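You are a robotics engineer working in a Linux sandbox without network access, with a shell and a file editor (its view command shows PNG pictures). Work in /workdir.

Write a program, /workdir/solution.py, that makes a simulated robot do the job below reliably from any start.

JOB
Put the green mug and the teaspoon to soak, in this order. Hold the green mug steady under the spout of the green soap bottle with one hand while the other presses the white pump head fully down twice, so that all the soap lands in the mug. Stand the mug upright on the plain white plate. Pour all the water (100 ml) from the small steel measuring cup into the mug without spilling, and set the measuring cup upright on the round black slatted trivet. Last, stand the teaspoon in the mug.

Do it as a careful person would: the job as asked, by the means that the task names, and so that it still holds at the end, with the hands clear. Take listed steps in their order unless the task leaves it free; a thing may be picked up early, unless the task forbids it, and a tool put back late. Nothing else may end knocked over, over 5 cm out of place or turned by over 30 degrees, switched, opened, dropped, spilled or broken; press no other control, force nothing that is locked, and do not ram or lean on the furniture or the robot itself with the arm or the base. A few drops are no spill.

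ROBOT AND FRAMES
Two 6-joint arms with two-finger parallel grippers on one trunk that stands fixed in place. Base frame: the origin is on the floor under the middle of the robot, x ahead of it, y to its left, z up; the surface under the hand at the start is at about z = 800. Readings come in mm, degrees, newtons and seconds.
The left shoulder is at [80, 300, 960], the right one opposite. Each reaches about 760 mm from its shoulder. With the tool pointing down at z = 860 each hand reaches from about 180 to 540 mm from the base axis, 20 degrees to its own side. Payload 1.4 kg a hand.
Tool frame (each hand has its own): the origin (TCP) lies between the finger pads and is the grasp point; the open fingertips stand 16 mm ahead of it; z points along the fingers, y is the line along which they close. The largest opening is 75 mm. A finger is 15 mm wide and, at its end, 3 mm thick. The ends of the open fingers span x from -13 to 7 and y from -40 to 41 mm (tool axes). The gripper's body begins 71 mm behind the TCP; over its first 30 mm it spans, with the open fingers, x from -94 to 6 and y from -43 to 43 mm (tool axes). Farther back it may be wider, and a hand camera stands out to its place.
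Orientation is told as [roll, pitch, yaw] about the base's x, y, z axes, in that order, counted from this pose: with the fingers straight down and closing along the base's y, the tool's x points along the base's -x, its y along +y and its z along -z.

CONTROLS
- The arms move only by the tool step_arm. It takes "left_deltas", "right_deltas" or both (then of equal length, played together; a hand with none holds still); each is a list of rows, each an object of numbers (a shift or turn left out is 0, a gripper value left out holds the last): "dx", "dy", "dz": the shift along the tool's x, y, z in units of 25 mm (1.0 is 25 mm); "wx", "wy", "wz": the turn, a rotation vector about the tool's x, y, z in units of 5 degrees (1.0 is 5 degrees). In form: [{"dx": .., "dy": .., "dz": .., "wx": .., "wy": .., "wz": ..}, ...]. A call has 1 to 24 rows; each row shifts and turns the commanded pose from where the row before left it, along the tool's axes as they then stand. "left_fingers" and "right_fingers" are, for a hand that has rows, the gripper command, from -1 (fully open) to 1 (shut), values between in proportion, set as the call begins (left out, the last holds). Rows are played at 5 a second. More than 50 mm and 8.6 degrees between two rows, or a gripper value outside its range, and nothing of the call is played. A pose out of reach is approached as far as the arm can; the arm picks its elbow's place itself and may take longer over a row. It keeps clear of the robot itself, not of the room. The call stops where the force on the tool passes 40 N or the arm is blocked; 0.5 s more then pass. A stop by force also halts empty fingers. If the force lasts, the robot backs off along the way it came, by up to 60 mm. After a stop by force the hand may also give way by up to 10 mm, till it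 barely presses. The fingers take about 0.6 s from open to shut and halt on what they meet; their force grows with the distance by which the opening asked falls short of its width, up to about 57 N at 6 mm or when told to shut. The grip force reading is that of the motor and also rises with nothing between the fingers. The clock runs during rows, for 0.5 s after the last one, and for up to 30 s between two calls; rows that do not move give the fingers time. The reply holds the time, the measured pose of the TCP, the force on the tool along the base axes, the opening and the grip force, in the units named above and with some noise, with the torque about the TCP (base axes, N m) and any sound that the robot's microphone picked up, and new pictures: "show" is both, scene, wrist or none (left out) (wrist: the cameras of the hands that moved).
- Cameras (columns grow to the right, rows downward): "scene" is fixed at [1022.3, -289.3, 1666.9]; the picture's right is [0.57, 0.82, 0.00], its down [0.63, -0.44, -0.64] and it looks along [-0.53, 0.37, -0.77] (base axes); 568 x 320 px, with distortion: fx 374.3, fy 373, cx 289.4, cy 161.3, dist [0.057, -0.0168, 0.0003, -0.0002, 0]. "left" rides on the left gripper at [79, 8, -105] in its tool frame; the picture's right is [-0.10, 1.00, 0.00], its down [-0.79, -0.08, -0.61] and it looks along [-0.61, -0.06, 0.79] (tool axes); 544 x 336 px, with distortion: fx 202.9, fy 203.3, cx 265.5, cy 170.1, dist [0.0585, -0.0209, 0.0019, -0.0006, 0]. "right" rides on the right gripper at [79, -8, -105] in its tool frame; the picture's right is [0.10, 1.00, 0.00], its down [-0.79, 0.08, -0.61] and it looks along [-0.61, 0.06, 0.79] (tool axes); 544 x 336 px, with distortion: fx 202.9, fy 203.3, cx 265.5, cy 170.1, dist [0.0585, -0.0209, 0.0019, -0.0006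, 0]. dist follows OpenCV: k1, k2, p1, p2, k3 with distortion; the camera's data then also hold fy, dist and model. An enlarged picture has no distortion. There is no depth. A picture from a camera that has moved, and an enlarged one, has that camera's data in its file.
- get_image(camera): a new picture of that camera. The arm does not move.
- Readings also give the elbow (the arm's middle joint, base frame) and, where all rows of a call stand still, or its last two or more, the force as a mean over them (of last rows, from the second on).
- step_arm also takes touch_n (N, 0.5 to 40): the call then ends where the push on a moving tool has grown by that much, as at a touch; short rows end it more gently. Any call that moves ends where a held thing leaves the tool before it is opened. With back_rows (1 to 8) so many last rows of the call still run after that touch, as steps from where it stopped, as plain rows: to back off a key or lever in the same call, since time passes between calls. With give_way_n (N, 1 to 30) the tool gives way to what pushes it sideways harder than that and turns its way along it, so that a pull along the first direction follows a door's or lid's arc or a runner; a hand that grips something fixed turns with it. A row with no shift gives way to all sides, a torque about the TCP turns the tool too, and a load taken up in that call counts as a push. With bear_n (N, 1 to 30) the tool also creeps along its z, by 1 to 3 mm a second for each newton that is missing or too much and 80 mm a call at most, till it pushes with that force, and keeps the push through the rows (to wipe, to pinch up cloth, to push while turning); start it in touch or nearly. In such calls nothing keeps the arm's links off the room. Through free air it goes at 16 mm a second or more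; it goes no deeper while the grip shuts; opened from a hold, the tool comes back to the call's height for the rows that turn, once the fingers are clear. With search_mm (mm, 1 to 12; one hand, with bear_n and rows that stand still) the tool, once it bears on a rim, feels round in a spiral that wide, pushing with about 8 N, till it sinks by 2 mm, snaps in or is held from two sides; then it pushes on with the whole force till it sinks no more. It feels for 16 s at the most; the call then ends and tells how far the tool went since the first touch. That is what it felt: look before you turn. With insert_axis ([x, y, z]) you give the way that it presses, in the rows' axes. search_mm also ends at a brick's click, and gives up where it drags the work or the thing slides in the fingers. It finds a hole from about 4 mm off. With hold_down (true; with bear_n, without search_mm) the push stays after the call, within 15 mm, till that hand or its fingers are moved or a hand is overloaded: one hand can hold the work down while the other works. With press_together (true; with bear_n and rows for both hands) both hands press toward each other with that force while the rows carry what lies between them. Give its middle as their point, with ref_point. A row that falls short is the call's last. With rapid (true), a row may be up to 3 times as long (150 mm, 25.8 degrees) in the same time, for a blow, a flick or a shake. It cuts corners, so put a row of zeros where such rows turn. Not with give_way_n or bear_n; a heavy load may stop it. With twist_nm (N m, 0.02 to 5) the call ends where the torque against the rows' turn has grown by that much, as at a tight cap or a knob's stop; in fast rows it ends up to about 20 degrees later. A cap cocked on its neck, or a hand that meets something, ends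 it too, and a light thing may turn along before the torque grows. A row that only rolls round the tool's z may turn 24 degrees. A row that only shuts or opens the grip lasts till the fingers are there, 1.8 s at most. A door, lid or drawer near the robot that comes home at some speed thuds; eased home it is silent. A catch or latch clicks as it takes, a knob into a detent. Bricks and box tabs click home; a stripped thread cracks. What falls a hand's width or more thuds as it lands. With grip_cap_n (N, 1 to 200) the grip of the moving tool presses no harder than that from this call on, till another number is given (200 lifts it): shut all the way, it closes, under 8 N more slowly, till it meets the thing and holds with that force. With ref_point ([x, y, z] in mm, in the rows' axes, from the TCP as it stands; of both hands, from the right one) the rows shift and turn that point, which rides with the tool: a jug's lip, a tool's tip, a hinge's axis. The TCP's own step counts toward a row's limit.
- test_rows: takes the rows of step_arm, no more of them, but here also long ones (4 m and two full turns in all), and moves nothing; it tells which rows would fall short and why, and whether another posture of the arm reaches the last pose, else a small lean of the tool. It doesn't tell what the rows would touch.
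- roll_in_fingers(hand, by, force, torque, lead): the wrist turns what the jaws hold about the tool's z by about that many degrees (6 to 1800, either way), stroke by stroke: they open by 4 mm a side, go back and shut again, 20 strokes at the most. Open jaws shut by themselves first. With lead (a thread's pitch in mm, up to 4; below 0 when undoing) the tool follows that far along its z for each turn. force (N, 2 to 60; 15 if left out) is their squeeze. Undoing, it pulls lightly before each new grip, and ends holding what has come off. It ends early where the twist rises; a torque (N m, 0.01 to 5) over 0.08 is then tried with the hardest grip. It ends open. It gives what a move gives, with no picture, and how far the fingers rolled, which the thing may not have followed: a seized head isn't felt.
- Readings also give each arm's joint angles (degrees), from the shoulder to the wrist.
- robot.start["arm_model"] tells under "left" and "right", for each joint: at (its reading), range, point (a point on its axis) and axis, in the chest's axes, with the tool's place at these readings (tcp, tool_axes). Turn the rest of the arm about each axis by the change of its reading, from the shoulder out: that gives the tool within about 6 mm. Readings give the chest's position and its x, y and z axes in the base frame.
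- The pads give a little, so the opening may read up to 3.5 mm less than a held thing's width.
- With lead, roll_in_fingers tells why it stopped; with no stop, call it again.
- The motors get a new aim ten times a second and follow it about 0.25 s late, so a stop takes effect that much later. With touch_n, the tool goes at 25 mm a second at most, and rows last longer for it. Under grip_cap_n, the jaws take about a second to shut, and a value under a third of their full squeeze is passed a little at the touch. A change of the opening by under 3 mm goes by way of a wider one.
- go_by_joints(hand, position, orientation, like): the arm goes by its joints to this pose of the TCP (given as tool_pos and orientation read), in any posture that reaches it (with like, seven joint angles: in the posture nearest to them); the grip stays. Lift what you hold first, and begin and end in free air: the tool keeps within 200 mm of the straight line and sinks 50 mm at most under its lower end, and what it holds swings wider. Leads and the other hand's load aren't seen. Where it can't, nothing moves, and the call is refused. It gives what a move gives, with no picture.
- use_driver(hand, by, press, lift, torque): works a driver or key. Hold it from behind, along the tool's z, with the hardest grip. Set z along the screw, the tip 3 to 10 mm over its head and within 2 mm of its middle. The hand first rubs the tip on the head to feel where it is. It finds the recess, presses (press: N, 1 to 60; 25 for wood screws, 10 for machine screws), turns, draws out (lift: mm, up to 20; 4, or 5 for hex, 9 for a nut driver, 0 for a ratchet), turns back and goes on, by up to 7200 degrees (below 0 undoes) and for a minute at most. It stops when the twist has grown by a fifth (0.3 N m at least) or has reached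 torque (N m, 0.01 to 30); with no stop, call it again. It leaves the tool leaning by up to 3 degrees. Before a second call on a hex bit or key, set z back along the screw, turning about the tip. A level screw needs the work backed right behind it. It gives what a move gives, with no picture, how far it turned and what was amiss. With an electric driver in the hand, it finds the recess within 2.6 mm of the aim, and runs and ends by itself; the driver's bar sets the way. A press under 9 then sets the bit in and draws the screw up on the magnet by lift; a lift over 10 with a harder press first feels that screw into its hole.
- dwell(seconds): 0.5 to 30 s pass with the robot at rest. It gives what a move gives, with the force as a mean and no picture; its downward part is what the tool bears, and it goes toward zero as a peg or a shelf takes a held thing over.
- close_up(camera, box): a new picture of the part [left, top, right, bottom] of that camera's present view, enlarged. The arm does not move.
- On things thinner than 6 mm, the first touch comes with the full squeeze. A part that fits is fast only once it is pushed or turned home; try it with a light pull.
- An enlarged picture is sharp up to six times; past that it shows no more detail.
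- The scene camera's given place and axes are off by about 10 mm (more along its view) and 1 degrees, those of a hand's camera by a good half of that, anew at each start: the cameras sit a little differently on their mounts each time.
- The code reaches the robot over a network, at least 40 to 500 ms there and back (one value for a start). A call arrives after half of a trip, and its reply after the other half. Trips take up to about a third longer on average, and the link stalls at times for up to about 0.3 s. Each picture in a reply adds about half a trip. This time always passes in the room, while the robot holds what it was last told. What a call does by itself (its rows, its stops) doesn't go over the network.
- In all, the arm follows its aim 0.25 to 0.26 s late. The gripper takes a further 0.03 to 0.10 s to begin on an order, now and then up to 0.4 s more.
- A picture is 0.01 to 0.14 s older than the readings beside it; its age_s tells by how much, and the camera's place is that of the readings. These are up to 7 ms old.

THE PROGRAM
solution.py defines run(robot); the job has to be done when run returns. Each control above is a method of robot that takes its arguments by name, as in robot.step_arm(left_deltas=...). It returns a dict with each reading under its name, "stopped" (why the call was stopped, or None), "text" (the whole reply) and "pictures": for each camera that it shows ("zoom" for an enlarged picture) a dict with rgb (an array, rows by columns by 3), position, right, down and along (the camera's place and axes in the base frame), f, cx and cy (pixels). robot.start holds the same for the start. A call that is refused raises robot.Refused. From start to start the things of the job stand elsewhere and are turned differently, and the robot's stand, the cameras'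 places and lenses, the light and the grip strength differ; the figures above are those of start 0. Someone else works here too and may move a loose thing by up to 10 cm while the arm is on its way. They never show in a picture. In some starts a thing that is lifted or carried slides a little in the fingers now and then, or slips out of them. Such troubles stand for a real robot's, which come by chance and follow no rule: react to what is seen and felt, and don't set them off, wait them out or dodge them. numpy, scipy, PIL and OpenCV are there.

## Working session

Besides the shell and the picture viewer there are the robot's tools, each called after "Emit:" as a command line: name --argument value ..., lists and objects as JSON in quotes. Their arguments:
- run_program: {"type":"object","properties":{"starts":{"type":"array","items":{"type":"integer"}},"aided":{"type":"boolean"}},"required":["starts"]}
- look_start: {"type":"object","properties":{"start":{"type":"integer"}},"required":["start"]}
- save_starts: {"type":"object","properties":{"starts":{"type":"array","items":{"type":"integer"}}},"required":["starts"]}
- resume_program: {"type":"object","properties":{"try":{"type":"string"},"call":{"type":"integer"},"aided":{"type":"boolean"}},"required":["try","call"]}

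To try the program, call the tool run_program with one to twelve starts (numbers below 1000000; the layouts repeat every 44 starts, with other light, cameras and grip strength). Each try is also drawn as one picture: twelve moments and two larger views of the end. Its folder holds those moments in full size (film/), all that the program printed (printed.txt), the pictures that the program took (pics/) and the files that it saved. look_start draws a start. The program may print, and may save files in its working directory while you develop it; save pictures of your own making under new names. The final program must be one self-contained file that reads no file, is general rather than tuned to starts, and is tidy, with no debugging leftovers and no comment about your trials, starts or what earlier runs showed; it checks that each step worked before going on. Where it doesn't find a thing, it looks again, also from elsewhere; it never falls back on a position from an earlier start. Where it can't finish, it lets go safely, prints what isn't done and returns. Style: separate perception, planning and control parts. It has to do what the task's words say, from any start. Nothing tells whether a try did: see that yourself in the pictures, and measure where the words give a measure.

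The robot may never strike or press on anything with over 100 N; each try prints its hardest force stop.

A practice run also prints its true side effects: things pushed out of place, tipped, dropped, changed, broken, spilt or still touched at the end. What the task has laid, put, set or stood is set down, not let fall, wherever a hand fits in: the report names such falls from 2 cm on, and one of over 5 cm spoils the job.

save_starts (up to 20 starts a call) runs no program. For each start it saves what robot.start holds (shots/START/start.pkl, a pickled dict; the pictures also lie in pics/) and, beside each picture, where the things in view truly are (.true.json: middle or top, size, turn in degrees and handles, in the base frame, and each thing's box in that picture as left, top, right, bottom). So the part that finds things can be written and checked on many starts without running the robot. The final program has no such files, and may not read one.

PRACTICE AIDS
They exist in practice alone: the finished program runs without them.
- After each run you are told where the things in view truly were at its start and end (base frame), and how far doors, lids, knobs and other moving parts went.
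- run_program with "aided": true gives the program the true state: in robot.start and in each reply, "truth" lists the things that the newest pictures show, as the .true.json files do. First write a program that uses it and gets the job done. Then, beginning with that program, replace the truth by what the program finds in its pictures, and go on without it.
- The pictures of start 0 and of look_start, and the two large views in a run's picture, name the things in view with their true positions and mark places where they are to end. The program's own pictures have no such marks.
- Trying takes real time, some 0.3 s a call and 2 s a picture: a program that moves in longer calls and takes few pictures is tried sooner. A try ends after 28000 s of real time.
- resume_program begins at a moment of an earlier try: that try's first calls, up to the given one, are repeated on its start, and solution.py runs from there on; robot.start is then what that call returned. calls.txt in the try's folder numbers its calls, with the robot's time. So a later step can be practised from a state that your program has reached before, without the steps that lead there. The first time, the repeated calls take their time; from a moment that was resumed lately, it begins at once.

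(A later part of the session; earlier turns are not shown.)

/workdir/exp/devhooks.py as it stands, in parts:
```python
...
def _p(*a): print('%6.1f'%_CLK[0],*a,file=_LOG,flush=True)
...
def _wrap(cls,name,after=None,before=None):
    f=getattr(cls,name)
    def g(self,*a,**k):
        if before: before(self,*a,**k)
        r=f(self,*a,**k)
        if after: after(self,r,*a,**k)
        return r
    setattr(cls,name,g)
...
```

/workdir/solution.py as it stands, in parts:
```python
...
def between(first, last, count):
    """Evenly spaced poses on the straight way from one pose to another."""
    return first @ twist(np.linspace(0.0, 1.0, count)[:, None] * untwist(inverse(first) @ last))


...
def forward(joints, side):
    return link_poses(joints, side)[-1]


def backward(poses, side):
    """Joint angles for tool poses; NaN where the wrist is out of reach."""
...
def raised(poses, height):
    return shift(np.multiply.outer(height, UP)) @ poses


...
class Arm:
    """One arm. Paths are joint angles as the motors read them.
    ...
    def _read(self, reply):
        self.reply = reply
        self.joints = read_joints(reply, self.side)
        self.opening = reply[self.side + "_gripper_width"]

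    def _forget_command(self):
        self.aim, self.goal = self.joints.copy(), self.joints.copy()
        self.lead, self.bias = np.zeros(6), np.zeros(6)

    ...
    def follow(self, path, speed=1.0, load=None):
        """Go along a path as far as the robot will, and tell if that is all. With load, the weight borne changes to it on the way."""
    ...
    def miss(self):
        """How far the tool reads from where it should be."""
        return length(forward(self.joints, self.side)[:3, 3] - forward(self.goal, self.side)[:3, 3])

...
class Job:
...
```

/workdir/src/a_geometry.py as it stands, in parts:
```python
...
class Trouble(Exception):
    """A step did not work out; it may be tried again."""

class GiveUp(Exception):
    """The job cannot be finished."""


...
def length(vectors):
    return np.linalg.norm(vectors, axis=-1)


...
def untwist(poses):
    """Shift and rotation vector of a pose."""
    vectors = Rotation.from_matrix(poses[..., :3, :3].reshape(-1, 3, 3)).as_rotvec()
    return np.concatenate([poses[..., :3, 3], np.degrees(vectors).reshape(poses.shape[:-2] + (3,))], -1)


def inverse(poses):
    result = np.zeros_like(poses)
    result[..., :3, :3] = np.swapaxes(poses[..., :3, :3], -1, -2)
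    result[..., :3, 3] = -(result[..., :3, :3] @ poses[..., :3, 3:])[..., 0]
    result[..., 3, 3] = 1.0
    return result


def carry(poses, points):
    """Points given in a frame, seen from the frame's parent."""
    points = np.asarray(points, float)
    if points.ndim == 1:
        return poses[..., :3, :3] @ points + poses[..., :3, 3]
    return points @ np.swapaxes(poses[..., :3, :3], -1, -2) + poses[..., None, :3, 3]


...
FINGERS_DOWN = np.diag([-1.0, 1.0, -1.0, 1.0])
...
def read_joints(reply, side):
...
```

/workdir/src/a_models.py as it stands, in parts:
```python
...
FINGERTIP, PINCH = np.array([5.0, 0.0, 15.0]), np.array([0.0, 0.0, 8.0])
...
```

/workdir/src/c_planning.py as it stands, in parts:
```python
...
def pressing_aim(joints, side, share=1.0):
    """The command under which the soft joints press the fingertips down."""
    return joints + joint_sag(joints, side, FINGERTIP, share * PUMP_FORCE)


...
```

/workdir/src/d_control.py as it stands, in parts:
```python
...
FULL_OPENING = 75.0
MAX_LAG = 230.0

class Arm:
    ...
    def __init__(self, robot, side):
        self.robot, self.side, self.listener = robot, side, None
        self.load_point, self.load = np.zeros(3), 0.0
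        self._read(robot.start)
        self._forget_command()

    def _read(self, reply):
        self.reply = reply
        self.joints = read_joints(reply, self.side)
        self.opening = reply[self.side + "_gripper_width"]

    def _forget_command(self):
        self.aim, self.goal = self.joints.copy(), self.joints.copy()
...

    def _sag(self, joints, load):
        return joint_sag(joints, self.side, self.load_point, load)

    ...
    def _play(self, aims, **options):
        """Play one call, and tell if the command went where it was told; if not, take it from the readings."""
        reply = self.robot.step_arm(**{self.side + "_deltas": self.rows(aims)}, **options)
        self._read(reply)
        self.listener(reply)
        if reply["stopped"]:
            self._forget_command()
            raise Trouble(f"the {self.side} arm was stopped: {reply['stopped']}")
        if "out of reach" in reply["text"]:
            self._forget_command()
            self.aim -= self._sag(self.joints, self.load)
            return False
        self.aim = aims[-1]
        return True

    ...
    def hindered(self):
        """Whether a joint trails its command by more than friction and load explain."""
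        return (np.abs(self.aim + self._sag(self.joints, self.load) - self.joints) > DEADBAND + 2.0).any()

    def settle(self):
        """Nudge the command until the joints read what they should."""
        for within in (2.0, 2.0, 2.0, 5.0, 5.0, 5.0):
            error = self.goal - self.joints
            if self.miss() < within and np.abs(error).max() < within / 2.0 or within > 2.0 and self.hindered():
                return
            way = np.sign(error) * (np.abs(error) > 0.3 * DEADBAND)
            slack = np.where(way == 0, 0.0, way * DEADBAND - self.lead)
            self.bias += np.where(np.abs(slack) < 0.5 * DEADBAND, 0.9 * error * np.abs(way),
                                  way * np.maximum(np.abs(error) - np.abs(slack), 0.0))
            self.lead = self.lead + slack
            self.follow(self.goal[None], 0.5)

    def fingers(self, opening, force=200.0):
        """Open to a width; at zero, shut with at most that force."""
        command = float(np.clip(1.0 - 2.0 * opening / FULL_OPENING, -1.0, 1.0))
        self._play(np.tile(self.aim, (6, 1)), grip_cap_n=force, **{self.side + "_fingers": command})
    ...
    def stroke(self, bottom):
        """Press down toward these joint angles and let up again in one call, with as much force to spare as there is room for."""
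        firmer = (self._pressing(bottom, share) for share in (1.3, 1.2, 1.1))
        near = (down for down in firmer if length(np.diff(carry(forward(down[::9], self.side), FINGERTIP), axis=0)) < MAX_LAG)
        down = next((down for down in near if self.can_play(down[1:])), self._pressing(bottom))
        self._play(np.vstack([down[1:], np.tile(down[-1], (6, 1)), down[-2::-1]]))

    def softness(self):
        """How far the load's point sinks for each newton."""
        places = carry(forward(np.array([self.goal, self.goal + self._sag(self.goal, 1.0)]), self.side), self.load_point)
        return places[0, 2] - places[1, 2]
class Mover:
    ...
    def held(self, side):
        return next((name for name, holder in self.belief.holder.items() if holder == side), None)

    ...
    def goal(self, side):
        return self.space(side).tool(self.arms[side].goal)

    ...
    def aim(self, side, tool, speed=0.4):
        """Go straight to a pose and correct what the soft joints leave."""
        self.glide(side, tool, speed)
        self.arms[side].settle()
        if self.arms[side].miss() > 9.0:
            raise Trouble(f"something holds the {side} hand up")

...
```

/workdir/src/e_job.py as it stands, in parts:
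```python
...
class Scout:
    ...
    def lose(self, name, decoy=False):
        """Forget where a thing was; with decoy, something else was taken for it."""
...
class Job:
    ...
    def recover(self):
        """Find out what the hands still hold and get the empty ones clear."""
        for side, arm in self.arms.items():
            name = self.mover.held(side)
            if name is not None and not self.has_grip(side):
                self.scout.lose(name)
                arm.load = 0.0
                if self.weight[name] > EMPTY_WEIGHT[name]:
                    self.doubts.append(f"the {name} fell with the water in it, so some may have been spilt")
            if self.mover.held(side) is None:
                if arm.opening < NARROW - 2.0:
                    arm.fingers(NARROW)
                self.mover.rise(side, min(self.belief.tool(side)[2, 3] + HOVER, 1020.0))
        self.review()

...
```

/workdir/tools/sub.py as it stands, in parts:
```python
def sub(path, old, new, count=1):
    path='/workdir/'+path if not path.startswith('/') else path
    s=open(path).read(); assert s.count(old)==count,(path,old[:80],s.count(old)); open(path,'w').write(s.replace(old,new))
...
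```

```bash
cd /workdir && ls runs/055_start369 | head; grep -n "" runs/055_start369/calls.txt | sed -n 100,130p | cut -c1-260; cat exp/devhooks.py | head -80
```

```text
belief32.pkl
belief38.pkl
belief40.pkl
calls.txt
film
film.png
log.txt
pics
printed.txt
solution.py
100:100 133.4 s test_rows
101:101 137.2 s step_arm
102:102 137.4 s test_rows
103:103 138.9 s step_arm
104:104 140.0 s dwell
105:105 140.2 s get_image
106:106 140.7 s close_up
107:107 141.2 s test_rows
108:108 144.7 s step_arm
109:109 145.9 s dwell
110:110 146.0 s get_image
111:111 146.6 s close_up
112:112 147.3 s test_rows
113:113 149.2 s step_arm
114:114 149.4 s test_rows
115:115 150.8 s step_arm
116:116 151.0 s test_rows
117:117 152.1 s step_arm
118:118 153.2 s dwell
119:119 153.4 s get_image
120:120 153.8 s close_up
121:121 157.1 s step_arm
122:122 157.5 s test_rows
123:123 162.8 s step_arm
124:124 164.0 s dwell
125:125 164.1 s get_image
126:126 164.5 s close_up
127:127 164.9 s test_rows
128:128 166.6 s step_arm
129:129 167.8 s dwell
130:130 167.9 s get_image
# ---- dev hooks (logging only) ----
import time as _time, traceback as _tb, os as _os, pickle as _pk
np.set_printoptions(precision=1,suppress=True,linewidth=220)
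_LOG=None;_BL=[];_HELD=set();_TR={};_N=[0];_CLK=[0.]
def _p(*a): print('%6.1f'%_CLK[0],*a,file=_LOG,flush=True)
_NAMES={'mug':'mug','cup':'measuring cup','spoon':'teaspoon','plate':'side plate','trivet':'trivet','bottle':'soap bottle'}
_CEN={'mug':(19,0,47.5),'cup':(43.5,0,26),'spoon':(47,0,7),'plate':(0,0,10),'trivet':(0,0,9),'bottle':(0,0,66)}
def _err(B,name):
    t=_TR.get(_NAMES.get(name))
    if t is None or name not in B.anchor: return ''
    P=B.pose(name);e=carry(P,_CEN[name])-t['centre']
    return 'err%s y%d tilt %d/%s'%(e.round().astype(int),wrap(yaw_of(P)+180*(name=='spoon')-t['yaw']) if name in('mug','cup','spoon') else 0,lean_of(P),t.get('tilt'))
class _Proxy:
    def __init__(s,r): s._r=r;s.start=r.start;s.Refused=r.Refused;s._note(r.start)
    def _note(s,r):
        if 'clock' in r: _CLK[0]=r['clock']
        for t in r.get('truth') or ():
            o=_TR.get(t['name']);_TR[t['name']]=t
            if o and _BL and _LOG and t['name'] not in('soap pump','spatula'):
                d=np.subtract(t['centre'],o['centre']);n={v:k for k,v in _NAMES.items()}.get(t['name'])
                if (length(d)>2.5 or abs(wrap(t.get('yaw',0)-o.get('yaw',0)))>3) and n not in _BL[0].holder and n not in _HELD: _p('MOVED',t['name'],d,wrap(t.get('yaw',0)-o.get('yaw',0)))
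            if _BL: _HELD.discard({v:k for k,v in _NAMES.items()}.get(t['name']))
        if _BL: _HELD.update(_BL[0].holder)
    def __getattr__(s,k):
        f=getattr(s._r,k)
        def g(**kw):
            r=f(**kw);s._note(r)
            if k=='step_arm':
                sd='left' if 'left_deltas' in kw else 'right'
                _p('      step',sd[0],len(kw[sd+'_deltas']),np.array(r[sd+'_tool_pos']),'w',r[sd+'_gripper_width'],'F',np.array(r[sd+'_contact_force']),r['stopped'] or '',*[l for l in r['text'].split('\n') if 'sound' in l.lower() or 'short' in l.lower() or 'heard' in l.lower()])
            if k=='test_rows' and 'short' in r['text']: _p('SHORT',r['text'][:200])
            return r
        return g
def _wrap(cls,name,after=None,before=None):
    f=getattr(cls,name)
    def g(self,*a,**k):
        if before: before(self,*a,**k)
        r=f(self,*a,**k)
        if after: after(self,r,*a,**k)
        return r
    setattr(cls,name,g)
def _draw(view,S):
    sc=1 if view.size[0]>700 else 1.5
    im=cv2.resize(view.rgb,None,fx=sc,fy=sc,interpolation=cv2.INTER_CUBIC);B=S.belief
    for name in B.anchor:
        eye=S._hide_others(view,name);o=Outline.of(name);px,nr,dp,fc=view.project(o,(eye@B.pose(name))[None])
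        seen=view.cover[view.cells(px[0])]>dp[0]
        for p,n,f,m,s,d in zip(px[0],nr[0],fc[0],o.marks,seen,dp[0]):
            if not f or d<20 or abs(p).max()>5000: continue
            p=(p+.5)*sc-.5;t=np.array([-n[1],n[0]])*1.5*sc
            if m[7]==0: cv2.line(im,tuple(np.int32((p-t)*16)),tuple(np.int32((p+t)*16)),(255,0,0) if s else (0,0,255),1,cv2.LINE_AA,4)
    _N[0]+=1;cv2.imwrite('v%03d.jpg'%_N[0],im[...,::-1],[cv2.IMWRITE_JPEG_QUALITY,88]);return _N[0]
_FITS={}
def _see_before(S,view,name,shifted=None,fits=None): S.last=None
def _see_after(S,r,view,name,shifted=None,fits=None):
    if shifted is None: _FITS.setdefault(name,[]).append('-' if S.last is None else '%s%.2f/%.1f/%d'%({True:'',False:'F',None:'?'}[r],S.last.fit,S.last.share,S.last.surprise))
_wrap(Sight,'see',_see_after,_see_before)
def _track_after(S,r,view,*a):
    _p('   view',_draw(view,S),view.camera,' '.join('%s:%s'%(k,','.join(v)) for k,v in _FITS.items() if set(v)!={'-'}),list(S.turn_votes) or '');_FITS.clear()
def _track_before(S,view,names=Sight.ORDER,steady=()):
    _pk.dump(dict(belief=dict(S.belief.__dict__,last_stood={}),table=None,camera=view.camera,png=cv2.imencode('.png',view.rgb)[1],f=view.f,centre=view.centre,blank=np.packbits(view.blank),names=names,steady=steady,votes=S.turn_votes,truth=_TR,n=_N[0]+1,t=_CLK[0]),open('track%03d.pkl'%(_N[0]+1),'wb'))
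_wrap(Sight,'track_all',_track_after,_track_before)
_wrap(Sight,'find',lambda S,r,view,name,*a:_p('   find',view.camera,name,r,'%.2f/%.1f'%(S.first.fit,S.first.share) if hasattr(S,'first') else '',_err(S.belief,name)))
_wrap(Sight,'choose_hold',lambda S,r,views,*a:_p('   hold',[_draw(v,S) for v in views],r,np.round(np.array(S.results)*100),_err(S.belief,'spoon')))
def _ss(S,r,view):
    _p('  spoon_stands',view.camera,r,'%.2f/%.1f'%(S.last.fit,S.last.share));_pk.dump((view.rgb,view.f,view.centre,inverse(S.belief.camera(view.camera))@S.belief.pose('mug')),open('stands%d.pkl'%_N[0],'wb'))
_wrap(Sight,'spoon_stands',_ss)
_wrap(Scout,'check',lambda s,r,side,names:_p('  check',side,r,*['| %s %s'%(n,_err(s.belief,n)) for n in names]))
def _surv(s,r):
    _BL[:]=[s.belief]
    for n in s.belief.anchor: _p('  have',n,s.belief.pose(n)[:2,3],'%d'%yaw_of(s.belief.pose(n)),n in s.sure,_err(s.belief,n))
    for sd in SIDES: _p('  cal',sd,s.belief._part((sd,'offset'),None),s.belief._part((sd,'base'),None)[:3])
    tb=s.sight.table;cv2.imwrite('table.png',np.uint8(np.dstack([tb.inside*120,np.minimum(tb._room*2,255),(tb._clutter==0)*255]))[::-1,::-1])
_wrap(Scout,'survey',_surv)
_wrap(Scout,'look_at',before=lambda s,p,e:_p('look_at',p))
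_wrap(Router,'route',lambda s,r,a,b:_p('    route',s.space.side,None if r is None else len(r),'m%d'%s.margin,'gaps',s.end_gaps,'to',b))
def _weight(s):
    u=s._sag(s.joints,1.0);return float(u@(s.joints-s.aim+s.lead)/(u@u))
Arm.weight=_weight
_wrap(Arm,'settle',lambda s,r,*a:_p('    settled',s.side,'miss %.1f W %.1f'%(s.miss(),s.weight())))
```

```bash
cd /workdir && grep -n -E " 1(7[5-9]|8[0-9])\.[0-9] s" runs/055_start369/calls.txt | cut -c1-200; cp solution.py exp/dev_055.py; cat build.py; cat > /tmp/probe_tail.py <<'E'

def run(robot):
    r = robot.start
    print(r["text"])
    pos, ori, ja = r["right_tool_pos"], r["right_orientation"], r["right_joint angles"]
    r = robot.dwell(seconds=1.0); print("dwell", r["right_tool_pos"], r["right_orientation"], r["right_contact_force"])
    try:
        r = robot.go_by_joints(hand="right", position=[pos[0], pos[1], pos[2] + 0.0], orientation=list(ori), like=list(ja))
        print(r["text"])
    except robot.Refused as e:
        print("refused", e)
    arm = Arm(robot, "right"); arm.listener = lambda r: None
    arm._read(dict(r, right_tool_pos=pos, right_orientation=ori)); arm._forget_command()
    start = forward(arm.aim, "right")
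    path = backward(between(start, raised(start, 80.0), 8), "right")
    arm.follow(path, 0.4)
    print("up", arm.joints - arm.goal, arm.miss(), arm.reply["right_tool_pos"])
E
python3 build.py final && cp solution.py exp/final_055.py && cat /tmp/probe_tail.py >> solution.py
```

```text
141:141 176.5 s step_arm
142:142 176.7 s test_rows
143:143 178.5 s step_arm
144:144 178.7 s test_rows
145:145 182.1 s step_arm
146:146 184.2 s step_arm
147:147 184.4 s test_rows
148:148 186.3 s step_arm
149:149 187.1 s test_rows
import sys,re
parts=['a_geometry','a_models','b_perception','c_planning','d_control','e_job']
dev='dev' in sys.argv
out=[]
for p in parts:
    lines=open(f'/workdir/src/{p}.py').read().split('\n')
    lines=[l for l in lines if not ('# dev-only' in l and (l.startswith('from ') or not dev))]
    out.append('\n'.join(lines).strip('\n'))
text='\n\n\n'.join(out)+'\n'
if dev: text+='\n\n'+open('/workdir/exp/devhooks.py').read()
open('/workdir/solution.py','w').write(text)
compile(text,'solution.py','exec');print(len(text.split('\n')),'lines',('DEV' if dev else 'FINAL'))
2495 lines FINAL
```

Emit:
resume_program --try "055_start369" --call 145 --aided true

```text
start 369: the program ran to its end; ended at 188 s after 4 calls; force stops 0; side effects: stored mug is still touched; picture: runs/056_start369/film.png
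truly, at the start (base frame, mm): mug middle [433.0, 49.0, 847.0], turned -28.0 degrees; soap pump middle [619.0, 50.0, 965.0], slid to -0.0 (shut 0.0, open 13.0); side plate middle [540.0, -150.0, 810.0], turned 90.0 degrees; measuring cup middle [507.0, 282.0, 826.0], turned -162.0 degrees; trivet middle [770.0, 180.0, 809.0], turned 90.0 degrees; teaspoon middle [665.0, 368.0, 807.0], turned 110.0 degrees; kitchen roll middle [420.0, -400.0, 915.0], turned 90.0 degrees; frying pan middle [786.0, -366.0, 840.0], turned 109.0 degrees; plastic cup middle [823.0, -174.0, 841.0], turned 65.0 degrees; soap bottle middle [630.0, 50.0, 866.0], turned 0.0 degrees; small tray middle [817.0, -124.0, 810.0], turned 90.0 degrees; skimmer middle [450.0, -700.0, 809.0], turned 90.0 degrees; tongs middle [585.0, -705.0, 815.0], turned 90.0 degrees; measuring jug middle [830.0, 400.0, 872.0], turned 50.0 degrees
truly, at the end (base frame, mm): mug middle [529.0, 39.0, 855.0], turned -109.0 degrees; soap pump middle [619.0, 50.0, 965.0], slid to -0.0 (shut 0.0, open 13.0); side plate middle [540.0, -150.0, 810.0], turned 90.0 degrees; measuring cup middle [507.0, 282.0, 826.0], turned -162.0 degrees; trivet middle [770.0, 180.0, 809.0], turned 90.0 degrees; teaspoon middle [665.0, 368.0, 807.0], turned 110.0 degrees; soap bottle middle [630.0, 50.0, 866.0], turned 0.0 degrees; small tray middle [817.0, -124.0, 810.0], turned 90.0 degrees; plastic cup middle [823.0, -174.0, 841.0], turned 65.0 degrees; measuring jug middle [830.0, 400.0, 872.0], turned 50.0 degrees
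truly, parts that move: soap pump slides from 0 (shut) to 13 (open) mm: -0 at the start, -0 to 2.7 on the way, -0 at the end
clock: 182.1
left_tool_pos: [499.2, 40.9, 908.0]
left_orientation: [5.6, -55.9, -87.6]
left_contact_force: [0.7, 0.7, -1.3]
left_torque: [-0.04, 0.01, 0.0]
left_gripper_width: 8.4
left_grip_force: 51.2
left_joint angles: [19.4, 32.8, 0.0, 90.6, 21.1, 43.2, -49.4]
left_elbow: [214.1, 246.1, 1182.1]
right_tool_pos: [636.6, 43.0, 983.1]
right_orientation: [-7.4, -77.1, 67.1]
right_contact_force: [-6.5, -3.0, 0.3]
right_torque: [0.06, -0.13, 0.06]
right_gripper_width: 0.0
right_grip_force: 39.1
right_joint angles: [23.1, 50.0, 0.0, 64.4, -8.7, 54.7, -10.9]
right_elbow: [264.0, -212.8, 1130.1]
right joints allow a turn about the tool's z of: [130.0, -100.0]
chest position: [0.1, -0.0, 959.9]
chest axes: [[1.0, 0.0, -0.0001], [0.0, 1.0, 0.0], [0.0001, 0.0, 1.0]]
stops so far: 1
stopped in row 14 (right hand): the arm was blocked (hand on something outside); the commanded pose is now the measured one
dwell [635.5, 42.4, 979.0] [-4.7, -76.4, 64.3] [-6.1, -2.5, 0.9]
clock: 184.6
left_tool_pos: [499.1, 40.9, 907.8]
left_orientation: [5.6, -55.9, -87.5]
left_contact_force: [-0.3, -0.4, -1.9]
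left_torque: [-0.03, 0.05, -0.01]
left_gripper_width: 8.4
left_grip_force: 50.5
left_joint angles: [19.4, 32.8, 0.0, 90.7, 21.1, 43.2, -49.4]
left_elbow: [214.1, 246.1, 1182.1]
right_tool_pos: [637.1, 42.6, 983.3]
right_orientation: [-7.3, -77.2, 66.9]
right_contact_force: [7.0, 3.3, 0.3]
right_torque: [-0.07, 0.13, -0.04]
right_gripper_width: 0.0
right_grip_force: 39.1
right_joint angles: [23.0, 50.0, 0.0, 64.4, -8.8, 54.7, -10.9]
right_elbow: [265.0, -212.9, 1130.1]
chest position: [-0.0, -0.0, 959.9]
chest axes: [[1.0, 0.0, 0.0], [0.0, 1.0, 0.0], [0.0, 0.0, 1.0]]
stops so far: 1
up [-0.0634721   0.17755169  1.28328693 -0.91341382 -0.06665404 -0.12028005] 8.94762538330642 [637.3, 42.4, 1054.2]
```

```bash
cd /workdir && cat runs/04[5-9]_*/printed.txt runs/05[0-5]_*/printed.txt 2>/dev/null | cut -c1-110 | sed -E 's/row [0-9]+/row N/; s/(left|right)/X/g' | sort | uniq -c | sort -rn | head -50; ls -d runs/04[5-9]_* runs/05[0-5]_* | wc -l; grep -l -E "stopped|holds the" runs/04[0-9]_*/printed.txt runs/05*/printed.txt
```

```text
     58 All steps done.
     11 _pickle.PicklingError: Can't pickle <class '<run_path>.Solid'>: import of module '<run_path>' failed
     11 CRASH (_N[0]+1),'wb'))
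     11     ~~~~~~~~^^^^^^^^^^^^^^^^^^^^^^^^^^^^^^^^^^^^^^^^^^^^^^^^^^^^^^^^^^^^^^^^^^^^^^^^^^^^^^^^^^^^^^^^^^^^^^^^^^
     11 
      8 water in the mug: no hand gets at the cup
      8 soap in the mug: there is no place for the mug
      8 soap in the mug: no hand gets at the mug
      8 measuring cup on the trivet: there is no place for the cup
      8 Giving up: test over
      6 soap in the mug: the mug slid in the fingers
      6 soap in the mug: the mug has been moved
      5 soap in the mug: the X arm was stopped: stopped in row N (X hand): the arm was blocked (hand on somethi
      5 soap in the mug: something holds the X hand up
      5 mug on the plate: something holds the X hand up
      4 water in the mug: test: mug lost
      4 teaspoon in the mug: the spoon has been moved
      4 soap in the mug: test: put down on the spot
      4 measuring cup on the trivet: the cup slid in the fingers
      4 In doubt: the cup fell with the water in it, so some may have been spilt
      3 water in the mug: the X arm was stopped: stopped in row N (X hand): the held thing X the tool; the co
      3 the X arm was stopped: stopped in row N (X hand): the arm was blocked (hand on something outside); the 
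      3 Not done: soap in the mug, mug on the plate, water in the mug, measuring cup on the trivet, teaspoon in the mu
      2 water in the mug: the cup needs another way
      2 teaspoon in the mug: the spoon is gone from its place
      2 teaspoon in the mug: no hand gets at the spoon
      2 strokes 30 16.0 tilt 65 soft 11.7 []
      2 strokes 30 16.0 tilt 48 soft 9.1 []
      2 soap in the mug: the mug needs another way
      2 soap in the mug: the X arm was stopped: stopped in row N (X hand): the arm was blocked (hand on somet
      2 mug on the plate: the mug cannot be brought to its place
      2 Not done: water in the mug, measuring cup on the trivet, teaspoon in the mug
      2 Not done: teaspoon in the mug
      2 Giving up: the spoon was not found
      2 Giving up: the mug was not found
      1 water in the mug: the mug is gone from its place
      1 water in the mug: the cup slid in the fingers
      1 water in the mug: the X arm was stopped: stopped in row N (X hand): the held thing X the tool; the 
      1 water in the mug: the X arm was stopped: stopped in row N (X hand): the held thing X the tool; the
      1 water in the mug: the X arm was stopped: stopped in row N (X hand): the arm was blocked; the commande
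      1 water in the mug: the X arm does not reach
      1 tip moved [ 5.  -3.4  1.2] [-0.8, 0.3, 2.1] lag 166
      1 tip moved [ 2.3 -3.9  1. ] [-4.7, 3.2, 0.5] lag 201
      1 tip moved [ 1.9  2.8 10. ] [-11.4, -2.4, 1.5] lag 263
      1 tip moved [ 1.4 -0.2  5. ] [-9.7, 3.9, 3.2] lag 266
      1 the X arm was stopped: stopped in row N (X hand): the arm was blocked (hand on something outside); th
      1 teaspoon in the mug: the spoon needs another way
      1 teaspoon in the mug: the spoon is no longer in the fingers
      1 teaspoon in the mug: the fingers missed the spoon
      1 teaspoon in the mug: the X arm was stopped: stopped in row N (X hand): the held thing X the tool; the
78
runs/041_start123/printed.txt
runs/041_start135/printed.txt
runs/041_start137/printed.txt
runs/044_start79/printed.txt
runs/045_start122/printed.txt
runs/045_start3/printed.txt
runs/045_start46/printed.txt
runs/045_start79/printed.txt
runs/048_start203/printed.txt
runs/048_start205/printed.txt
runs/048_start206/printed.txt
runs/048_start209/printed.txt
runs/048_start211/printed.txt
runs/049_start204/printed.txt
runs/049_start211/printed.txt
runs/051_start212/printed.txt
runs/051_start213/printed.txt
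runs/051_start219/printed.txt
runs/053_start230/printed.txt
runs/054_start313/printed.txt
runs/054_start324/printed.txt
runs/054_start343/printed.txt
runs/054_start347/printed.txt
runs/055_start369/printed.txt
runs/056_start369/printed.txt
```

```bash
cd /workdir && grep -n -E "TROUBLE|PICK|BROUGHT|MOVED|look_at|find |spoon_stands" runs/055_start364/log.txt | cut -c1-160 | sed -n 1,200p | tail -60
```

```text
2:   0.0    find scene bottle True 0.67/1.0 err[ 0 10  0] y0 tilt 0/0
3:   0.0    find scene trivet True 0.97/1.0 err[2 7 0] y0 tilt 0/0
4:   0.0    find scene mug True 0.76/1.0 err[0 5 1] y1 tilt 0/0
5:   0.0    find scene roll True 0.85/1.0 
16:  38.5    find scene bottle True 0.65/1.0 err[-1 11  0] y0 tilt 0/0
17:  38.5    find scene trivet True 0.97/1.0 err[1 9 0] y0 tilt 0/0
18:  38.5    find scene plate True 0.93/1.0 err[5 6 0] y0 tilt 0/0
19:  38.5    find scene mug True 0.77/1.0 err[5 4 0] y0 tilt 0/0
20:  38.5    find scene roll True 0.81/1.0 
21:  38.5    find scene jug True 0.78/1.0 
22:  38.5    find scene cup True 0.76/1.0 err[5 7 0] y0 tilt 0/0
23:  38.5    find scene spoon True 0.85/1.0 err[5 8 0] y0 tilt 0/0
64: 139.1 PICK mug right 74 [3.5 3.5 3.6] [-0. -0.  0.]
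82: 162.7 MOVED mug [-3.  0.  1.] 0.0
92: 178.8 BROUGHT mug SoapStation () 10 2.9
160: 303.1 BROUGHT mug Station ('plate',) 17 0.0
185: 350.1 PICK cup left 10 [3.8 3.8 4. ] [ 0. -0.  0.]
210: 388.6 BROUGHT cup Station () 163 3.4
237: 438.7 PICK cup right 4 [0.3 1.2 1.3] [-0.  0.  0.]
266: 483.8 BROUGHT cup PourStation ('mug',) 186 0.2
296: 551.2 BROUGHT cup Station ('trivet',) 12 0.2
324: 604.6 MOVED teaspoon [-45. -34.   0.] 8.0
326: 604.6 PICK spoon right 15 [4.  5.1 5.4] [  3.   -0.3 -10. ]
328: 606.1    find scene spoon False 0.36/0.8 err[47 31  0] y-8 tilt 0/0
330: 606.1 TROUBLE the spoon is gone from its place
336: 621.5    find scene spoon True 0.85/1.0 err[1 2 0] y0 tilt 0/0
337: 621.5 look_at [496.3 149.6 800. ]
351: 659.5 PICK spoon right 7 [3.8 4.1 4.7] [ -0.  -0. -10.]
371: 688.5 MOVED teaspoon [0. 0. 5.] 1.0
389: 726.6 BROUGHT spoon SpoonStation ('mug', 'plate') 313 3.4
412: 769.3   spoon_stands scene 1.0 0.83/1.0
```

```bash
cd /workdir && for f in runs/048_start20{3,5,6,9} runs/048_start211 runs/051_start21{2,3,9} runs/053_start230 runs/054_start3{13,24,43,47}; do echo "== $f"; grep -E "stopped|holds the" $f/printed.txt | cut -c1-150; done
```

```text
== runs/048_start203
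soap in the mug: the left arm was stopped: stopped in row 11 (left hand): the arm was blocked (hand on something outside); the commanded pose is now t
soap in the mug: something holds the left hand up
soap in the mug: the left arm was stopped: stopped in row 12 (left hand): the arm was blocked (hand on something outside); the commanded pose is now t
== runs/048_start205
soap in the mug: the left arm was stopped: stopped in row 11 (left hand): the arm was blocked (hand on something outside); the commanded pose is now t
soap in the mug: something holds the left hand up
== runs/048_start206
soap in the mug: the left arm was stopped: stopped in row 11 (left hand): the arm was blocked (hand on something outside); the commanded pose is now t
soap in the mug: something holds the left hand up
soap in the mug: the left arm was stopped: stopped in row 16 (left hand): the arm was blocked (hand on something outside); the commanded pose is now t
== runs/048_start209
water in the mug: the right arm was stopped: stopped in row 12 (right hand): the held thing left the tool; the commanded pose is now the measured one
== runs/048_start211
soap in the mug: the right arm was stopped: stopped in row 13 (right hand): the arm was blocked (hand on something outside); the commanded pose is now
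soap in the mug: something holds the left hand up
== runs/051_start212
teaspoon in the mug: the left arm was stopped: stopped in row 1 (left hand): the held thing left the tool; the commanded pose is now the measured one
== runs/051_start213
soap in the mug: the right arm was stopped: stopped in row 10 (right hand): the held thing left the tool; the commanded pose is now the measured one
== runs/051_start219
water in the mug: the left arm was stopped: stopped in row 8 (left hand): the held thing left the tool; the commanded pose is now the measured one
teaspoon in the mug: the left arm was stopped: stopped in row 2 (left hand): the force on the tool passed its limit at 40 N (the readings are from aft
== runs/053_start230
water in the mug: the left arm was stopped: stopped in row 8 (left hand): the held thing left the tool; the commanded pose is now the measured one
== runs/054_start313
soap in the mug: the right arm was stopped: stopped in row 8 (right hand): the held thing left the tool; the commanded pose is now the measured one
== runs/054_start324
teaspoon in the mug: the left arm was stopped: stopped in row 1 (right hand): the held thing left the tool; the commanded pose is now the measured one
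== runs/054_start343
water in the mug: the right arm was stopped: stopped in row 13 (right hand): the arm was blocked; the commanded pose is now the measured one
== runs/054_start347
water in the mug: the right arm was stopped: stopped in row 7 (right hand): the held thing left the tool; the commanded pose is now the measured one
```

```bash
cd /workdir/exp && export PYTHONPATH=../src:$PYTHONPATH && python3 - <<'E'
from d_control import *
np.set_printoptions(precision=1,suppress=True)
r={"right_orientation":[-4.7, -76.4, 64.3],"right_tool_pos":[633.8,40.7,979.4]}
q=read_joints(r,"right");print(q)
b=backward(raised(forward(q,"right"),-13.),"right")
for s in (1,1.1,1.2,1.3):
    a=pressing_aim(b,"right",s)
    T=forward(np.array([b,a]),"right")
    print(s,a-b,length(np.diff(carry(T,FINGERTIP),axis=0)),length(T[0,:3,3]-T[1,:3,3]),length(untwist(inverse(T[0])@T[1])[3:]))
E
cd /workdir; for f in runs/049_start204 runs/049_start211; do grep -E "tip moved|strokes|stopped" $f/printed.txt | cut -c1-150; done; grep -l "tip moved" runs/*/printed.txt; cat exp/pumptest.py | head -60
```

```text
[23.  49.5 65.5 -8.3 35.3 11. ]
1 [ 0.   7.5  5.1 18.7 -2.6 -0.1] [192.1] 185.44386066640593 31.471747882218732
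1.1 [ 0.   8.2  5.7 20.6 -2.8 -0.1] [210.3] 202.95560873555576 34.61814412621435
1.2 [ 0.   9.   6.2 22.4 -3.1 -0.1] [228.2] 220.22648079954976 37.764334202330716
1.3 [ 0.   9.7  6.7 24.3 -3.3 -0.1] [245.8] 237.2437264422698 40.91030146107499
water in the mug: the left arm was stopped: stopped in row 8 (left hand): the held thing left the tool; the commanded pose is now the measured one
runs/045_start122/printed.txt
runs/045_start3/printed.txt
runs/045_start46/printed.txt
runs/045_start79/printed.txt

def _pump(self, side, station, way):
    presser = other_side(side)
    self.hold_under_nozzle(side, station, way)
    self.scout.check(side, ("mug", "bottle"))
    presses = self.reach_pump(presser, station())
    press = next(presses)
    before, under = soap_paths(self.belief)[0][way]
    d=(before-under)[:3,3]*[1,1,0];d*=55/length(d)
    self.mover.glide(side, shift(d) @ self.mover.goal(side), 0.3)
    while self.strokes < 30:
        for height in (20.0, 9.0)[self.strokes>1:]:
            if self.strokes<2 or self.strokes%4==0: self.scout.check(presser, ("bottle",))
            self.mover.aim(presser, raised(press_paths(self.belief)[0][press, 1], height), 0.3)
        path = press_paths(self.belief)[0][press]
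        self.press_pump(presser, path)
    print('strokes',self.strokes,PUMP_FORCE,'tilt %d'%(180-lean_of(path[1])),'soft %.1f'%self.arms[presser].softness(),self.doubts)
    self.sight.rest(6.0)
    raise GiveUp('test over')
Job.pump_soap=_pump
Job.wind_up=lambda s:s.steps.clear()
```

```bash
cd /workdir && PYTHONPATH=tools:$PYTHONPATH python3 - <<'E'
from sub import *
sub(D,'''    def _sag(self, joints, load):''','''    def _restart_command(self):
        """A stop leaves the command where the tool was just then, which no reading tells. Put it where the tool is now."""
        self._forget_command()
        self.load = max(self.load, 0.0)
        self.aim -= self._sag(self.joints, self.load)
        tool = forward(self.aim, self.side) @ FINGERS_DOWN
        orientation = Rotation.from_matrix(tool[:3, :3]).as_euler("xyz", degrees=True)
        with suppress(self.robot.Refused):
            self._read(self.robot.go_by_joints(hand=self.side, position=tool[:3, 3].tolist(), orientation=orientation.tolist(),
                                               like=list(self.reply[self.side + "_joint angles"])))

    def _sag(self, joints, load):''')
sub(D,'''        self.opening = reply[self.side + "_gripper_width"]
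''','''        self.opening = reply[self.side + "_gripper_width"]
        self.listener(reply)
''')
sub(D,'''self.robot, self.side, self.listener = robot, side, None''','''self.robot, self.side, self.listener = robot, side, lambda reply: None''')
sub(D,'''        self._read(reply)
        self.listener(reply)
        if reply["stopped"]:
            self._forget_command()
            raise Trouble''','''        self._read(reply)
        if reply["stopped"]:
            self._restart_command()
            raise Trouble''')
sub(D,'''        """Nudge the command until the joints read what they should."""
        for within in (2.0, 2.0, 2.0, 5.0, 5.0, 5.0):
            error = self.goal - self.joints
            if self.miss() < within and np.abs(error).max() < within / 2.0 or within > 2.0 and self.hindered():
                return
''','''        """Nudge the command until the joints read what they should. Tells if they nearly do; if not, the nudges are forgotten."""
        former = self.bias.copy()
        for within in (2.0, 2.0, 2.0, 5.0, 5.0, 5.0):
            error = self.goal - self.joints
            if self.miss() < within and np.abs(error).max() < within / 2.0 or within > 2.0 and self.hindered():
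                break
''')
sub(D,'''            self.follow(self.goal[None], 0.5)
''','''            self.follow(self.goal[None], 0.5)
        if self.miss() > MAX_MISS:
            self.bias = former
        return self.miss() <= MAX_MISS
''')
sub(D,'''MAX_LAG = 230.0''','''MAX_MISS, MAX_LAG = 9.0, 220.0''')
sub(D,'''        self.arms[side].settle()
        if self.arms[side].miss() > 9.0:
''','''        if not self.arms[side].settle():
''')
sub(D,'''        self._play(np.vstack([down[1:], np.tile(down[-1], (6, 1)), down[-2::-1]]))
''','''        try:
            self._play(np.vstack([down[1:], np.tile(down[-1], (6, 1)), down[-2::-1]]))
        except Blocked:
            pass  # The pump head has met its stop.
''')
sub(D,'''            raise Trouble(f"the {self.side} arm was stopped: {reply['stopped']}")''','''            raise (Blocked if "blocked" in reply["stopped"] else Trouble)(f"the {self.side} arm was stopped: {reply['stopped']}")''')
sub(D,'''        try:
            self._play(np.vstack([down[1:], np.tile(down[-1], (6, 1)), down[-2::-1]]))
        except Blocked:
            pass  # The pump head has met its stop.
''','''        with suppress(Blocked):  # by the end of the pump's travel
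            self._play(np.vstack([down[1:], np.tile(down[-1], (6, 1)), down[-2::-1]]))
''')
sub(A,'''class GiveUp(Exception):''','''class Blocked(Trouble):
    """An arm has stayed far behind its command."""


class GiveUp(Exception):''')
sub(E,'''                self.scout.lose(name)
                arm.load = 0.0
                if self.weight''','''                self.scout.lose(name)
                if self.weight''')
sub(E,'''so some may have been spilt")
            if self.mover.held(side) is None:''','''so some may have been spilt")
            arm.load = self.weight.get(self.mover.held(side), 0.0)
            if self.mover.held(side) is None:''')
E
sed -n 1,75p src/d_control.py; grep -n "def read" -A12 src/b_perception.py
```

```text
from c_planning import *  # dev-only

# ======================================================================================
# CONTROL: moving the soft arms
# ======================================================================================

ROW_SHIFT, ROW_TURN, ROW_JOINT = 42.0, 7.0, 7.0
MAX_ROWS, EASE_ROWS = 24, 3
FULL_OPENING = 75.0
MAX_MISS, MAX_LAG = 9.0, 220.0


class Arm:
    """One arm. Paths are joint angles as the motors read them.

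    The command leads each joint by its friction and is raised by the sag under the load.
    """

    def __init__(self, robot, side):
        self.robot, self.side, self.listener = robot, side, lambda reply: None
        self.load_point, self.load = np.zeros(3), 0.0
        self._read(robot.start)
        self._forget_command()

    def _read(self, reply):
        self.reply = reply
        self.joints = read_joints(reply, self.side)
        self.opening = reply[self.side + "_gripper_width"]
        self.listener(reply)

    def _forget_command(self):
        self.aim, self.goal = self.joints.copy(), self.joints.copy()
        self.lead, self.bias = np.zeros(6), np.zeros(6)

    def _restart_command(self):
        """A stop leaves the command where the tool was just then, which no reading tells. Put it where the tool is now."""
        self._forget_command()
        self.load = max(self.load, 0.0)
        self.aim -= self._sag(self.joints, self.load)
        tool = forward(self.aim, self.side) @ FINGERS_DOWN
        orientation = Rotation.from_matrix(tool[:3, :3]).as_euler("xyz", degrees=True)
        with suppress(self.robot.Refused):
            self._read(self.robot.go_by_joints(hand=self.side, position=tool[:3, 3].tolist(), orientation=orientation.tolist(),
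                                               like=list(self.reply[self.side + "_joint angles"])))

    def _sag(self, joints, load):
        return joint_sag(joints, self.side, self.load_point, load)

    def rows(self, aims):
        """Rows of step_arm that take the command through these joint angles."""
        poses = forward(np.vstack([self.aim, aims]), self.side)
        steps = untwist(inverse(poses[:-1]) @ poses[1:]) / np.repeat([25.0, 5.0], 3)
        return [dict(zip(("dx", "dy", "dz", "wx", "wy", "wz"), map(float, step))) for step in steps]

    def can_play(self, aims):
        """Whether the robot would take the command through all these joint angles."""
        return "fall short" not in self.robot.test_rows(**{self.side + "_deltas": self.rows(aims)})["text"]

    def _play(self, aims, **options):
        """Play one call, and tell if the command went where it was told; if not, take it from the readings."""
        reply = self.robot.step_arm(**{self.side + "_deltas": self.rows(aims)}, **options)
        self._read(reply)
        if reply["stopped"]:
            self._restart_command()
            raise (Blocked if "blocked" in reply["stopped"] else Trouble)(f"the {self.side} arm was stopped: {reply['stopped']}")
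        if "out of reach" in reply["text"]:
            self._forget_command()
            self.aim -= self._sag(self.joints, self.load)
            return False
        self.aim = aims[-1]
        return True

    def follow(self, path, speed=1.0, load=None):
        """Go along a path as far as the robot will, and tell if that is all. With load, the weight borne changes to it on the way."""
        path = np.vstack([self.goal, path])
400:    def read(self, reply):
401-        for side in SIDES:
402-            self.arm_moved(side, read_joints(reply, side), reply[side + "_gripper_width"])
403-
404-    def arm_moved(self, side, joints, opening):
405-        """The play in an arm's joints changes as it moves."""
406-        block, moved = self.block[side, "slack"], np.abs(joints - self.joints[side]).max()
407-        keep = np.exp(-moved / 40.0) * (1.0 - 0.1 * min(moved, 1.0))
408-        self.state[block] *= keep
409-        self.spread[block] *= keep
410-        self.spread[:, block] *= keep
411-        self.loosen((side, "slack"), np.sqrt(1.0 - keep ** 2) * np.array(self.ARM_DOUBT["slack"]))
412-        self.joints[side], self.opening[side] = joints, opening
```

```bash
cd /workdir && python3 build.py dev && cat >> solution.py <<'E'

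MAX_LAG = 400.0
_pump0 = Job.pump_soap
def _pump(self, side, station, way):
    _pump0(self, side, station, way)
    raise GiveUp('test over')
Job.pump_soap = _pump
Job.wind_up = lambda s: s.steps.clear()
def _rs(s, r): _p('   restart', s.side, s.joints - s.aim, s.reply[s.side + '_tool_pos'])
_wrap(Arm, '_restart_command', _rs)
E
tail -30 exp/devhooks.py | cut -c1-250
```

```text
2618 lines DEV
_wrap(Sight,'spoon_stands',_ss)
_wrap(Scout,'check',lambda s,r,side,names:_p('  check',side,r,*['| %s %s'%(n,_err(s.belief,n)) for n in names]))
def _surv(s,r):
    _BL[:]=[s.belief]
    for n in s.belief.anchor: _p('  have',n,s.belief.pose(n)[:2,3],'%d'%yaw_of(s.belief.pose(n)),n in s.sure,_err(s.belief,n))
    for sd in SIDES: _p('  cal',sd,s.belief._part((sd,'offset'),None),s.belief._part((sd,'base'),None)[:3])
    tb=s.sight.table;cv2.imwrite('table.png',np.uint8(np.dstack([tb.inside*120,np.minimum(tb._room*2,255),(tb._clutter==0)*255]))[::-1,::-1])
_wrap(Scout,'survey',_surv)
_wrap(Scout,'look_at',before=lambda s,p,e:_p('look_at',p))
_wrap(Router,'route',lambda s,r,a,b:_p('    route',s.space.side,None if r is None else len(r),'m%d'%s.margin,'gaps',s.end_gaps,'to',b))
def _weight(s):
    u=s._sag(s.joints,1.0);return float(u@(s.joints-s.aim+s.lead)/(u@u))
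Arm.weight=_weight
_wrap(Arm,'settle',lambda s,r,*a:_p('    settled',s.side,'miss %.1f W %.1f'%(s.miss(),s.weight())))
_wrap(Job,'reach_over',lambda s,r,name,st:_p('PICK',name,r[0],GRASPS[name].index(r[1]),s.planner.totals[:3],untwist(r[2]@inverse(r[1].meant))[3:]))
_wrap(Job,'bring',lambda s,r,side,st,c,*a:_p('BROUGHT',st.name,type(st).__name__,st.meets,r,'%.1f'%c[r or 0]))
_wrap(Job,'on_pump',lambda s,r,side,touch:_p('  on_pump',r,carry(s.belief.tool(side),FINGERTIP)-carry(touch,FINGERTIP),'tilt %d'%(180-lean_of(touch))))
def _rec(s):
    _p('RECOVER',_N[0]);_pk.dump((dict(s.belief.__dict__,last_stood={}),s.sight.table.__dict__),open('belief%d.pkl'%_N[0],'wb'))
_wrap(Job,'recover',before=_rec)
_oi=Trouble.__init__
def _ti(self,*a): _p('TROUBLE',*a);_oi(self,*a)
Trouble.__init__=_ti
_run=run
def run(robot):
    global _LOG
    cv2.setNumThreads(1);_LOG=open('log.txt','w');t0=_time.process_time()
    try: _run(_Proxy(robot))
    except Exception: _tb.print_exc(file=_LOG);print('CRASH',_tb.format_exc()[-400:])
    _p('cpu',_time.process_time()-t0);_LOG.close()
```

Emit:
run_program --starts '[369,203,205,211]' --aided true

```text
start 369: the program ran to its end; ended at 229 s after 202 calls; force stops 0; side effects: stored mug is still touched; picture: runs/057_start369/film.png
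truly, at the start (base frame, mm): mug middle [433.0, 49.0, 847.0], turned -28.0 degrees; soap pump middle [619.0, 50.0, 965.0], slid to -0.0 (shut 0.0, open 13.0); side plate middle [540.0, -150.0, 810.0], turned 90.0 degrees; measuring cup middle [507.0, 282.0, 826.0], turned -162.0 degrees; trivet middle [770.0, 180.0, 809.0], turned 90.0 degrees; teaspoon middle [665.0, 368.0, 807.0], turned 110.0 degrees; kitchen roll middle [420.0, -400.0, 915.0], turned 90.0 degrees; frying pan middle [786.0, -366.0, 840.0], turned 109.0 degrees; plastic cup middle [823.0, -174.0, 841.0], turned 65.0 degrees; soap bottle middle [630.0, 50.0, 866.0], turned 0.0 degrees; small tray middle [817.0, -124.0, 810.0], turned 90.0 degrees; skimmer middle [450.0, -700.0, 809.0], turned 90.0 degrees; tongs middle [585.0, -705.0, 815.0], turned 90.0 degrees; measuring jug middle [830.0, 400.0, 872.0], turned 50.0 degrees
truly, at the end (base frame, mm): mug middle [524.0, 31.0, 869.0], turned -109.0 degrees; soap pump middle [619.0, 50.0, 965.0], slid to -0.0 (shut 0.0, open 13.0); side plate middle [540.0, -150.0, 810.0], turned 90.0 degrees; measuring cup middle [507.0, 282.0, 826.0], turned -162.0 degrees; trivet middle [770.0, 180.0, 809.0], turned 90.0 degrees; teaspoon middle [665.0, 368.0, 807.0], turned 110.0 degrees; soap bottle middle [630.0, 50.0, 866.0], turned 0.0 degrees; kitchen roll middle [420.0, -400.0, 915.0], turned 90.0 degrees; small tray middle [817.0, -124.0, 810.0], turned 90.0 degrees; plastic cup middle [823.0, -174.0, 841.0], turned 65.0 degrees
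truly, parts that move: soap pump slides from 0 (shut) to 13 (open) mm: -0 at the start, -0 to 3.5 on the way, -0 at the end
Giving up: test over
All steps done.

start 203: the program ran to its end; ended at 283 s after 212 calls; force stops 0; side effects: stored mug is still touched; picture: runs/057_start203/film.png
truly, at the start (base frame, mm): mug middle [591.0, -179.0, 847.0], turned -147.0 degrees; soap pump middle [756.0, -22.0, 965.0], slid to -0.0 (shut 0.0, open 13.0); side plate middle [779.0, -288.0, 810.0], turned -72.0 degrees; measuring cup middle [446.0, 45.0, 826.0], turned -148.0 degrees; trivet middle [771.0, 177.0, 809.0], turned 135.0 degrees; teaspoon middle [566.0, 192.0, 807.0], turned -157.0 degrees; measuring jug middle [658.0, 375.0, 872.0], turned 95.0 degrees
truly, at the end (base frame, mm): mug middle [670.0, -94.0, 850.0], turned -146.0 degrees; soap pump middle [759.0, -23.0, 965.0], slid to -0.0 (shut 0.0, open 13.0); side plate middle [779.0, -288.0, 810.0], turned -72.0 degrees; measuring cup middle [446.0, 45.0, 826.0], turned -148.0 degrees; trivet middle [771.0, 177.0, 809.0], turned 135.0 degrees; teaspoon middle [566.0, 192.0, 807.0], turned -157.0 degrees; soap bottle middle [766.0, -15.0, 866.0], turned 46.0 degrees; small tray middle [1019.0, -5.0, 810.0], turned 135.0 degrees; plastic cup middle [1058.0, -36.0, 841.0], turned 110.0 degrees
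truly, parts that move: soap pump slides from 0 (shut) to 13 (open) mm: -0 at the start, -0 to 3.5 on the way, -0 at the end
Giving up: test over
All steps done.

start 205: the program ran to its end; ended at 257 s after 209 calls; force stops 0; side effects: stored mug is still touched; picture: runs/057_start205/film.png
truly, at the start (base frame, mm): mug middle [378.0, -244.0, 847.0], turned 18.0 degrees; soap pump middle [519.0, -250.0, 965.0], slid to -0.0 (shut 0.0, open 13.0); side plate middle [322.0, -502.0, 810.0], turned 169.0 degrees; measuring cup middle [310.0, -35.0, 826.0], turned 99.0 degrees; trivet middle [727.0, -133.0, 809.0], turned 78.0 degrees; teaspoon middle [535.0, -100.0, 807.0], turned 88.0 degrees; kitchen roll middle [320.0, -700.0, 915.0], turned 90.0 degrees; measuring jug middle [730.0, 100.0, 872.0], turned 50.0 degrees
truly, at the end (base frame, mm): mug middle [428.0, -241.0, 856.0], turned 47.0 degrees; soap pump middle [518.0, -249.0, 965.0], slid to -0.0 (shut 0.0, open 13.0); side plate middle [322.0, -502.0, 810.0], turned 169.0 degrees; measuring cup middle [310.0, -35.0, 826.0], turned 99.0 degrees; trivet middle [727.0, -133.0, 809.0], turned 78.0 degrees; teaspoon middle [535.0, -100.0, 807.0], turned 88.0 degrees; soap bottle middle [529.0, -249.0, 866.0], turned 0.0 degrees; small tray middle [717.0, -424.0, 810.0], turned 90.0 degrees; plastic cup middle [723.0, -474.0, 841.0], turned 65.0 degrees; kitchen roll middle [320.0, -700.0, 915.0], turned 90.0 degrees
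truly, parts that move: soap pump slides from 0 (shut) to 13 (open) mm: -0 at the start, -0 to 2.5 on the way, -0 at the end
Giving up: test over
All steps done.
In doubt: the fingers left the pump head during a stroke, so it may not have gone fully down
In doubt: the fingers left the pump head during a stroke, so it may not have gone fully down

start 211: the program ran to its end; ended at 434 s after 346 calls; force stops 0; side effects: stored mug is still touched; picture: runs/057_start211/film.png
truly, at the start (base frame, mm): mug middle [580.0, -216.0, 847.0], turned -132.0 degrees; soap pump middle [756.0, -93.0, 965.0], slid to -0.0 (shut 0.0, open 13.0); side plate middle [785.0, -382.0, 810.0], turned -23.0 degrees; measuring cup middle [403.0, -39.0, 826.0], turned 176.0 degrees; trivet middle [815.0, 138.0, 809.0], turned 59.0 degrees; teaspoon middle [531.0, 77.0, 807.0], turned 39.0 degrees; measuring jug middle [658.0, 304.0, 872.0], turned 95.0 degrees; soap bottle middle [764.0, -85.0, 866.0], turned 45.0 degrees
truly, at the end (base frame, mm): mug middle [675.0, -136.0, 858.0], turned 129.0 degrees; soap pump middle [756.0, -93.0, 965.0], slid to -0.0 (shut 0.0, open 13.0); side plate middle [785.0, -382.0, 810.0], turned -23.0 degrees; measuring cup middle [403.0, -39.0, 826.0], turned 176.0 degrees; trivet middle [815.0, 138.0, 809.0], turned 59.0 degrees; teaspoon middle [531.0, 77.0, 807.0], turned 39.0 degrees; soap bottle middle [764.0, -85.0, 866.0], turned 45.0 degrees; small tray middle [1019.0, -76.0, 810.0], turned 135.0 degrees; measuring jug middle [658.0, 304.0, 872.0], turned 95.0 degrees; plastic cup middle [1058.0, -106.0, 841.0], turned 110.0 degrees
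truly, parts that move: soap pump slides from 0 (shut) to 13 (open) mm: -0 at the start, -0 to 3.6 on the way, -0 at the end
soap in the mug: something holds the left hand up
soap in the mug: something holds the left hand up
Giving up: test over
All steps done.
```

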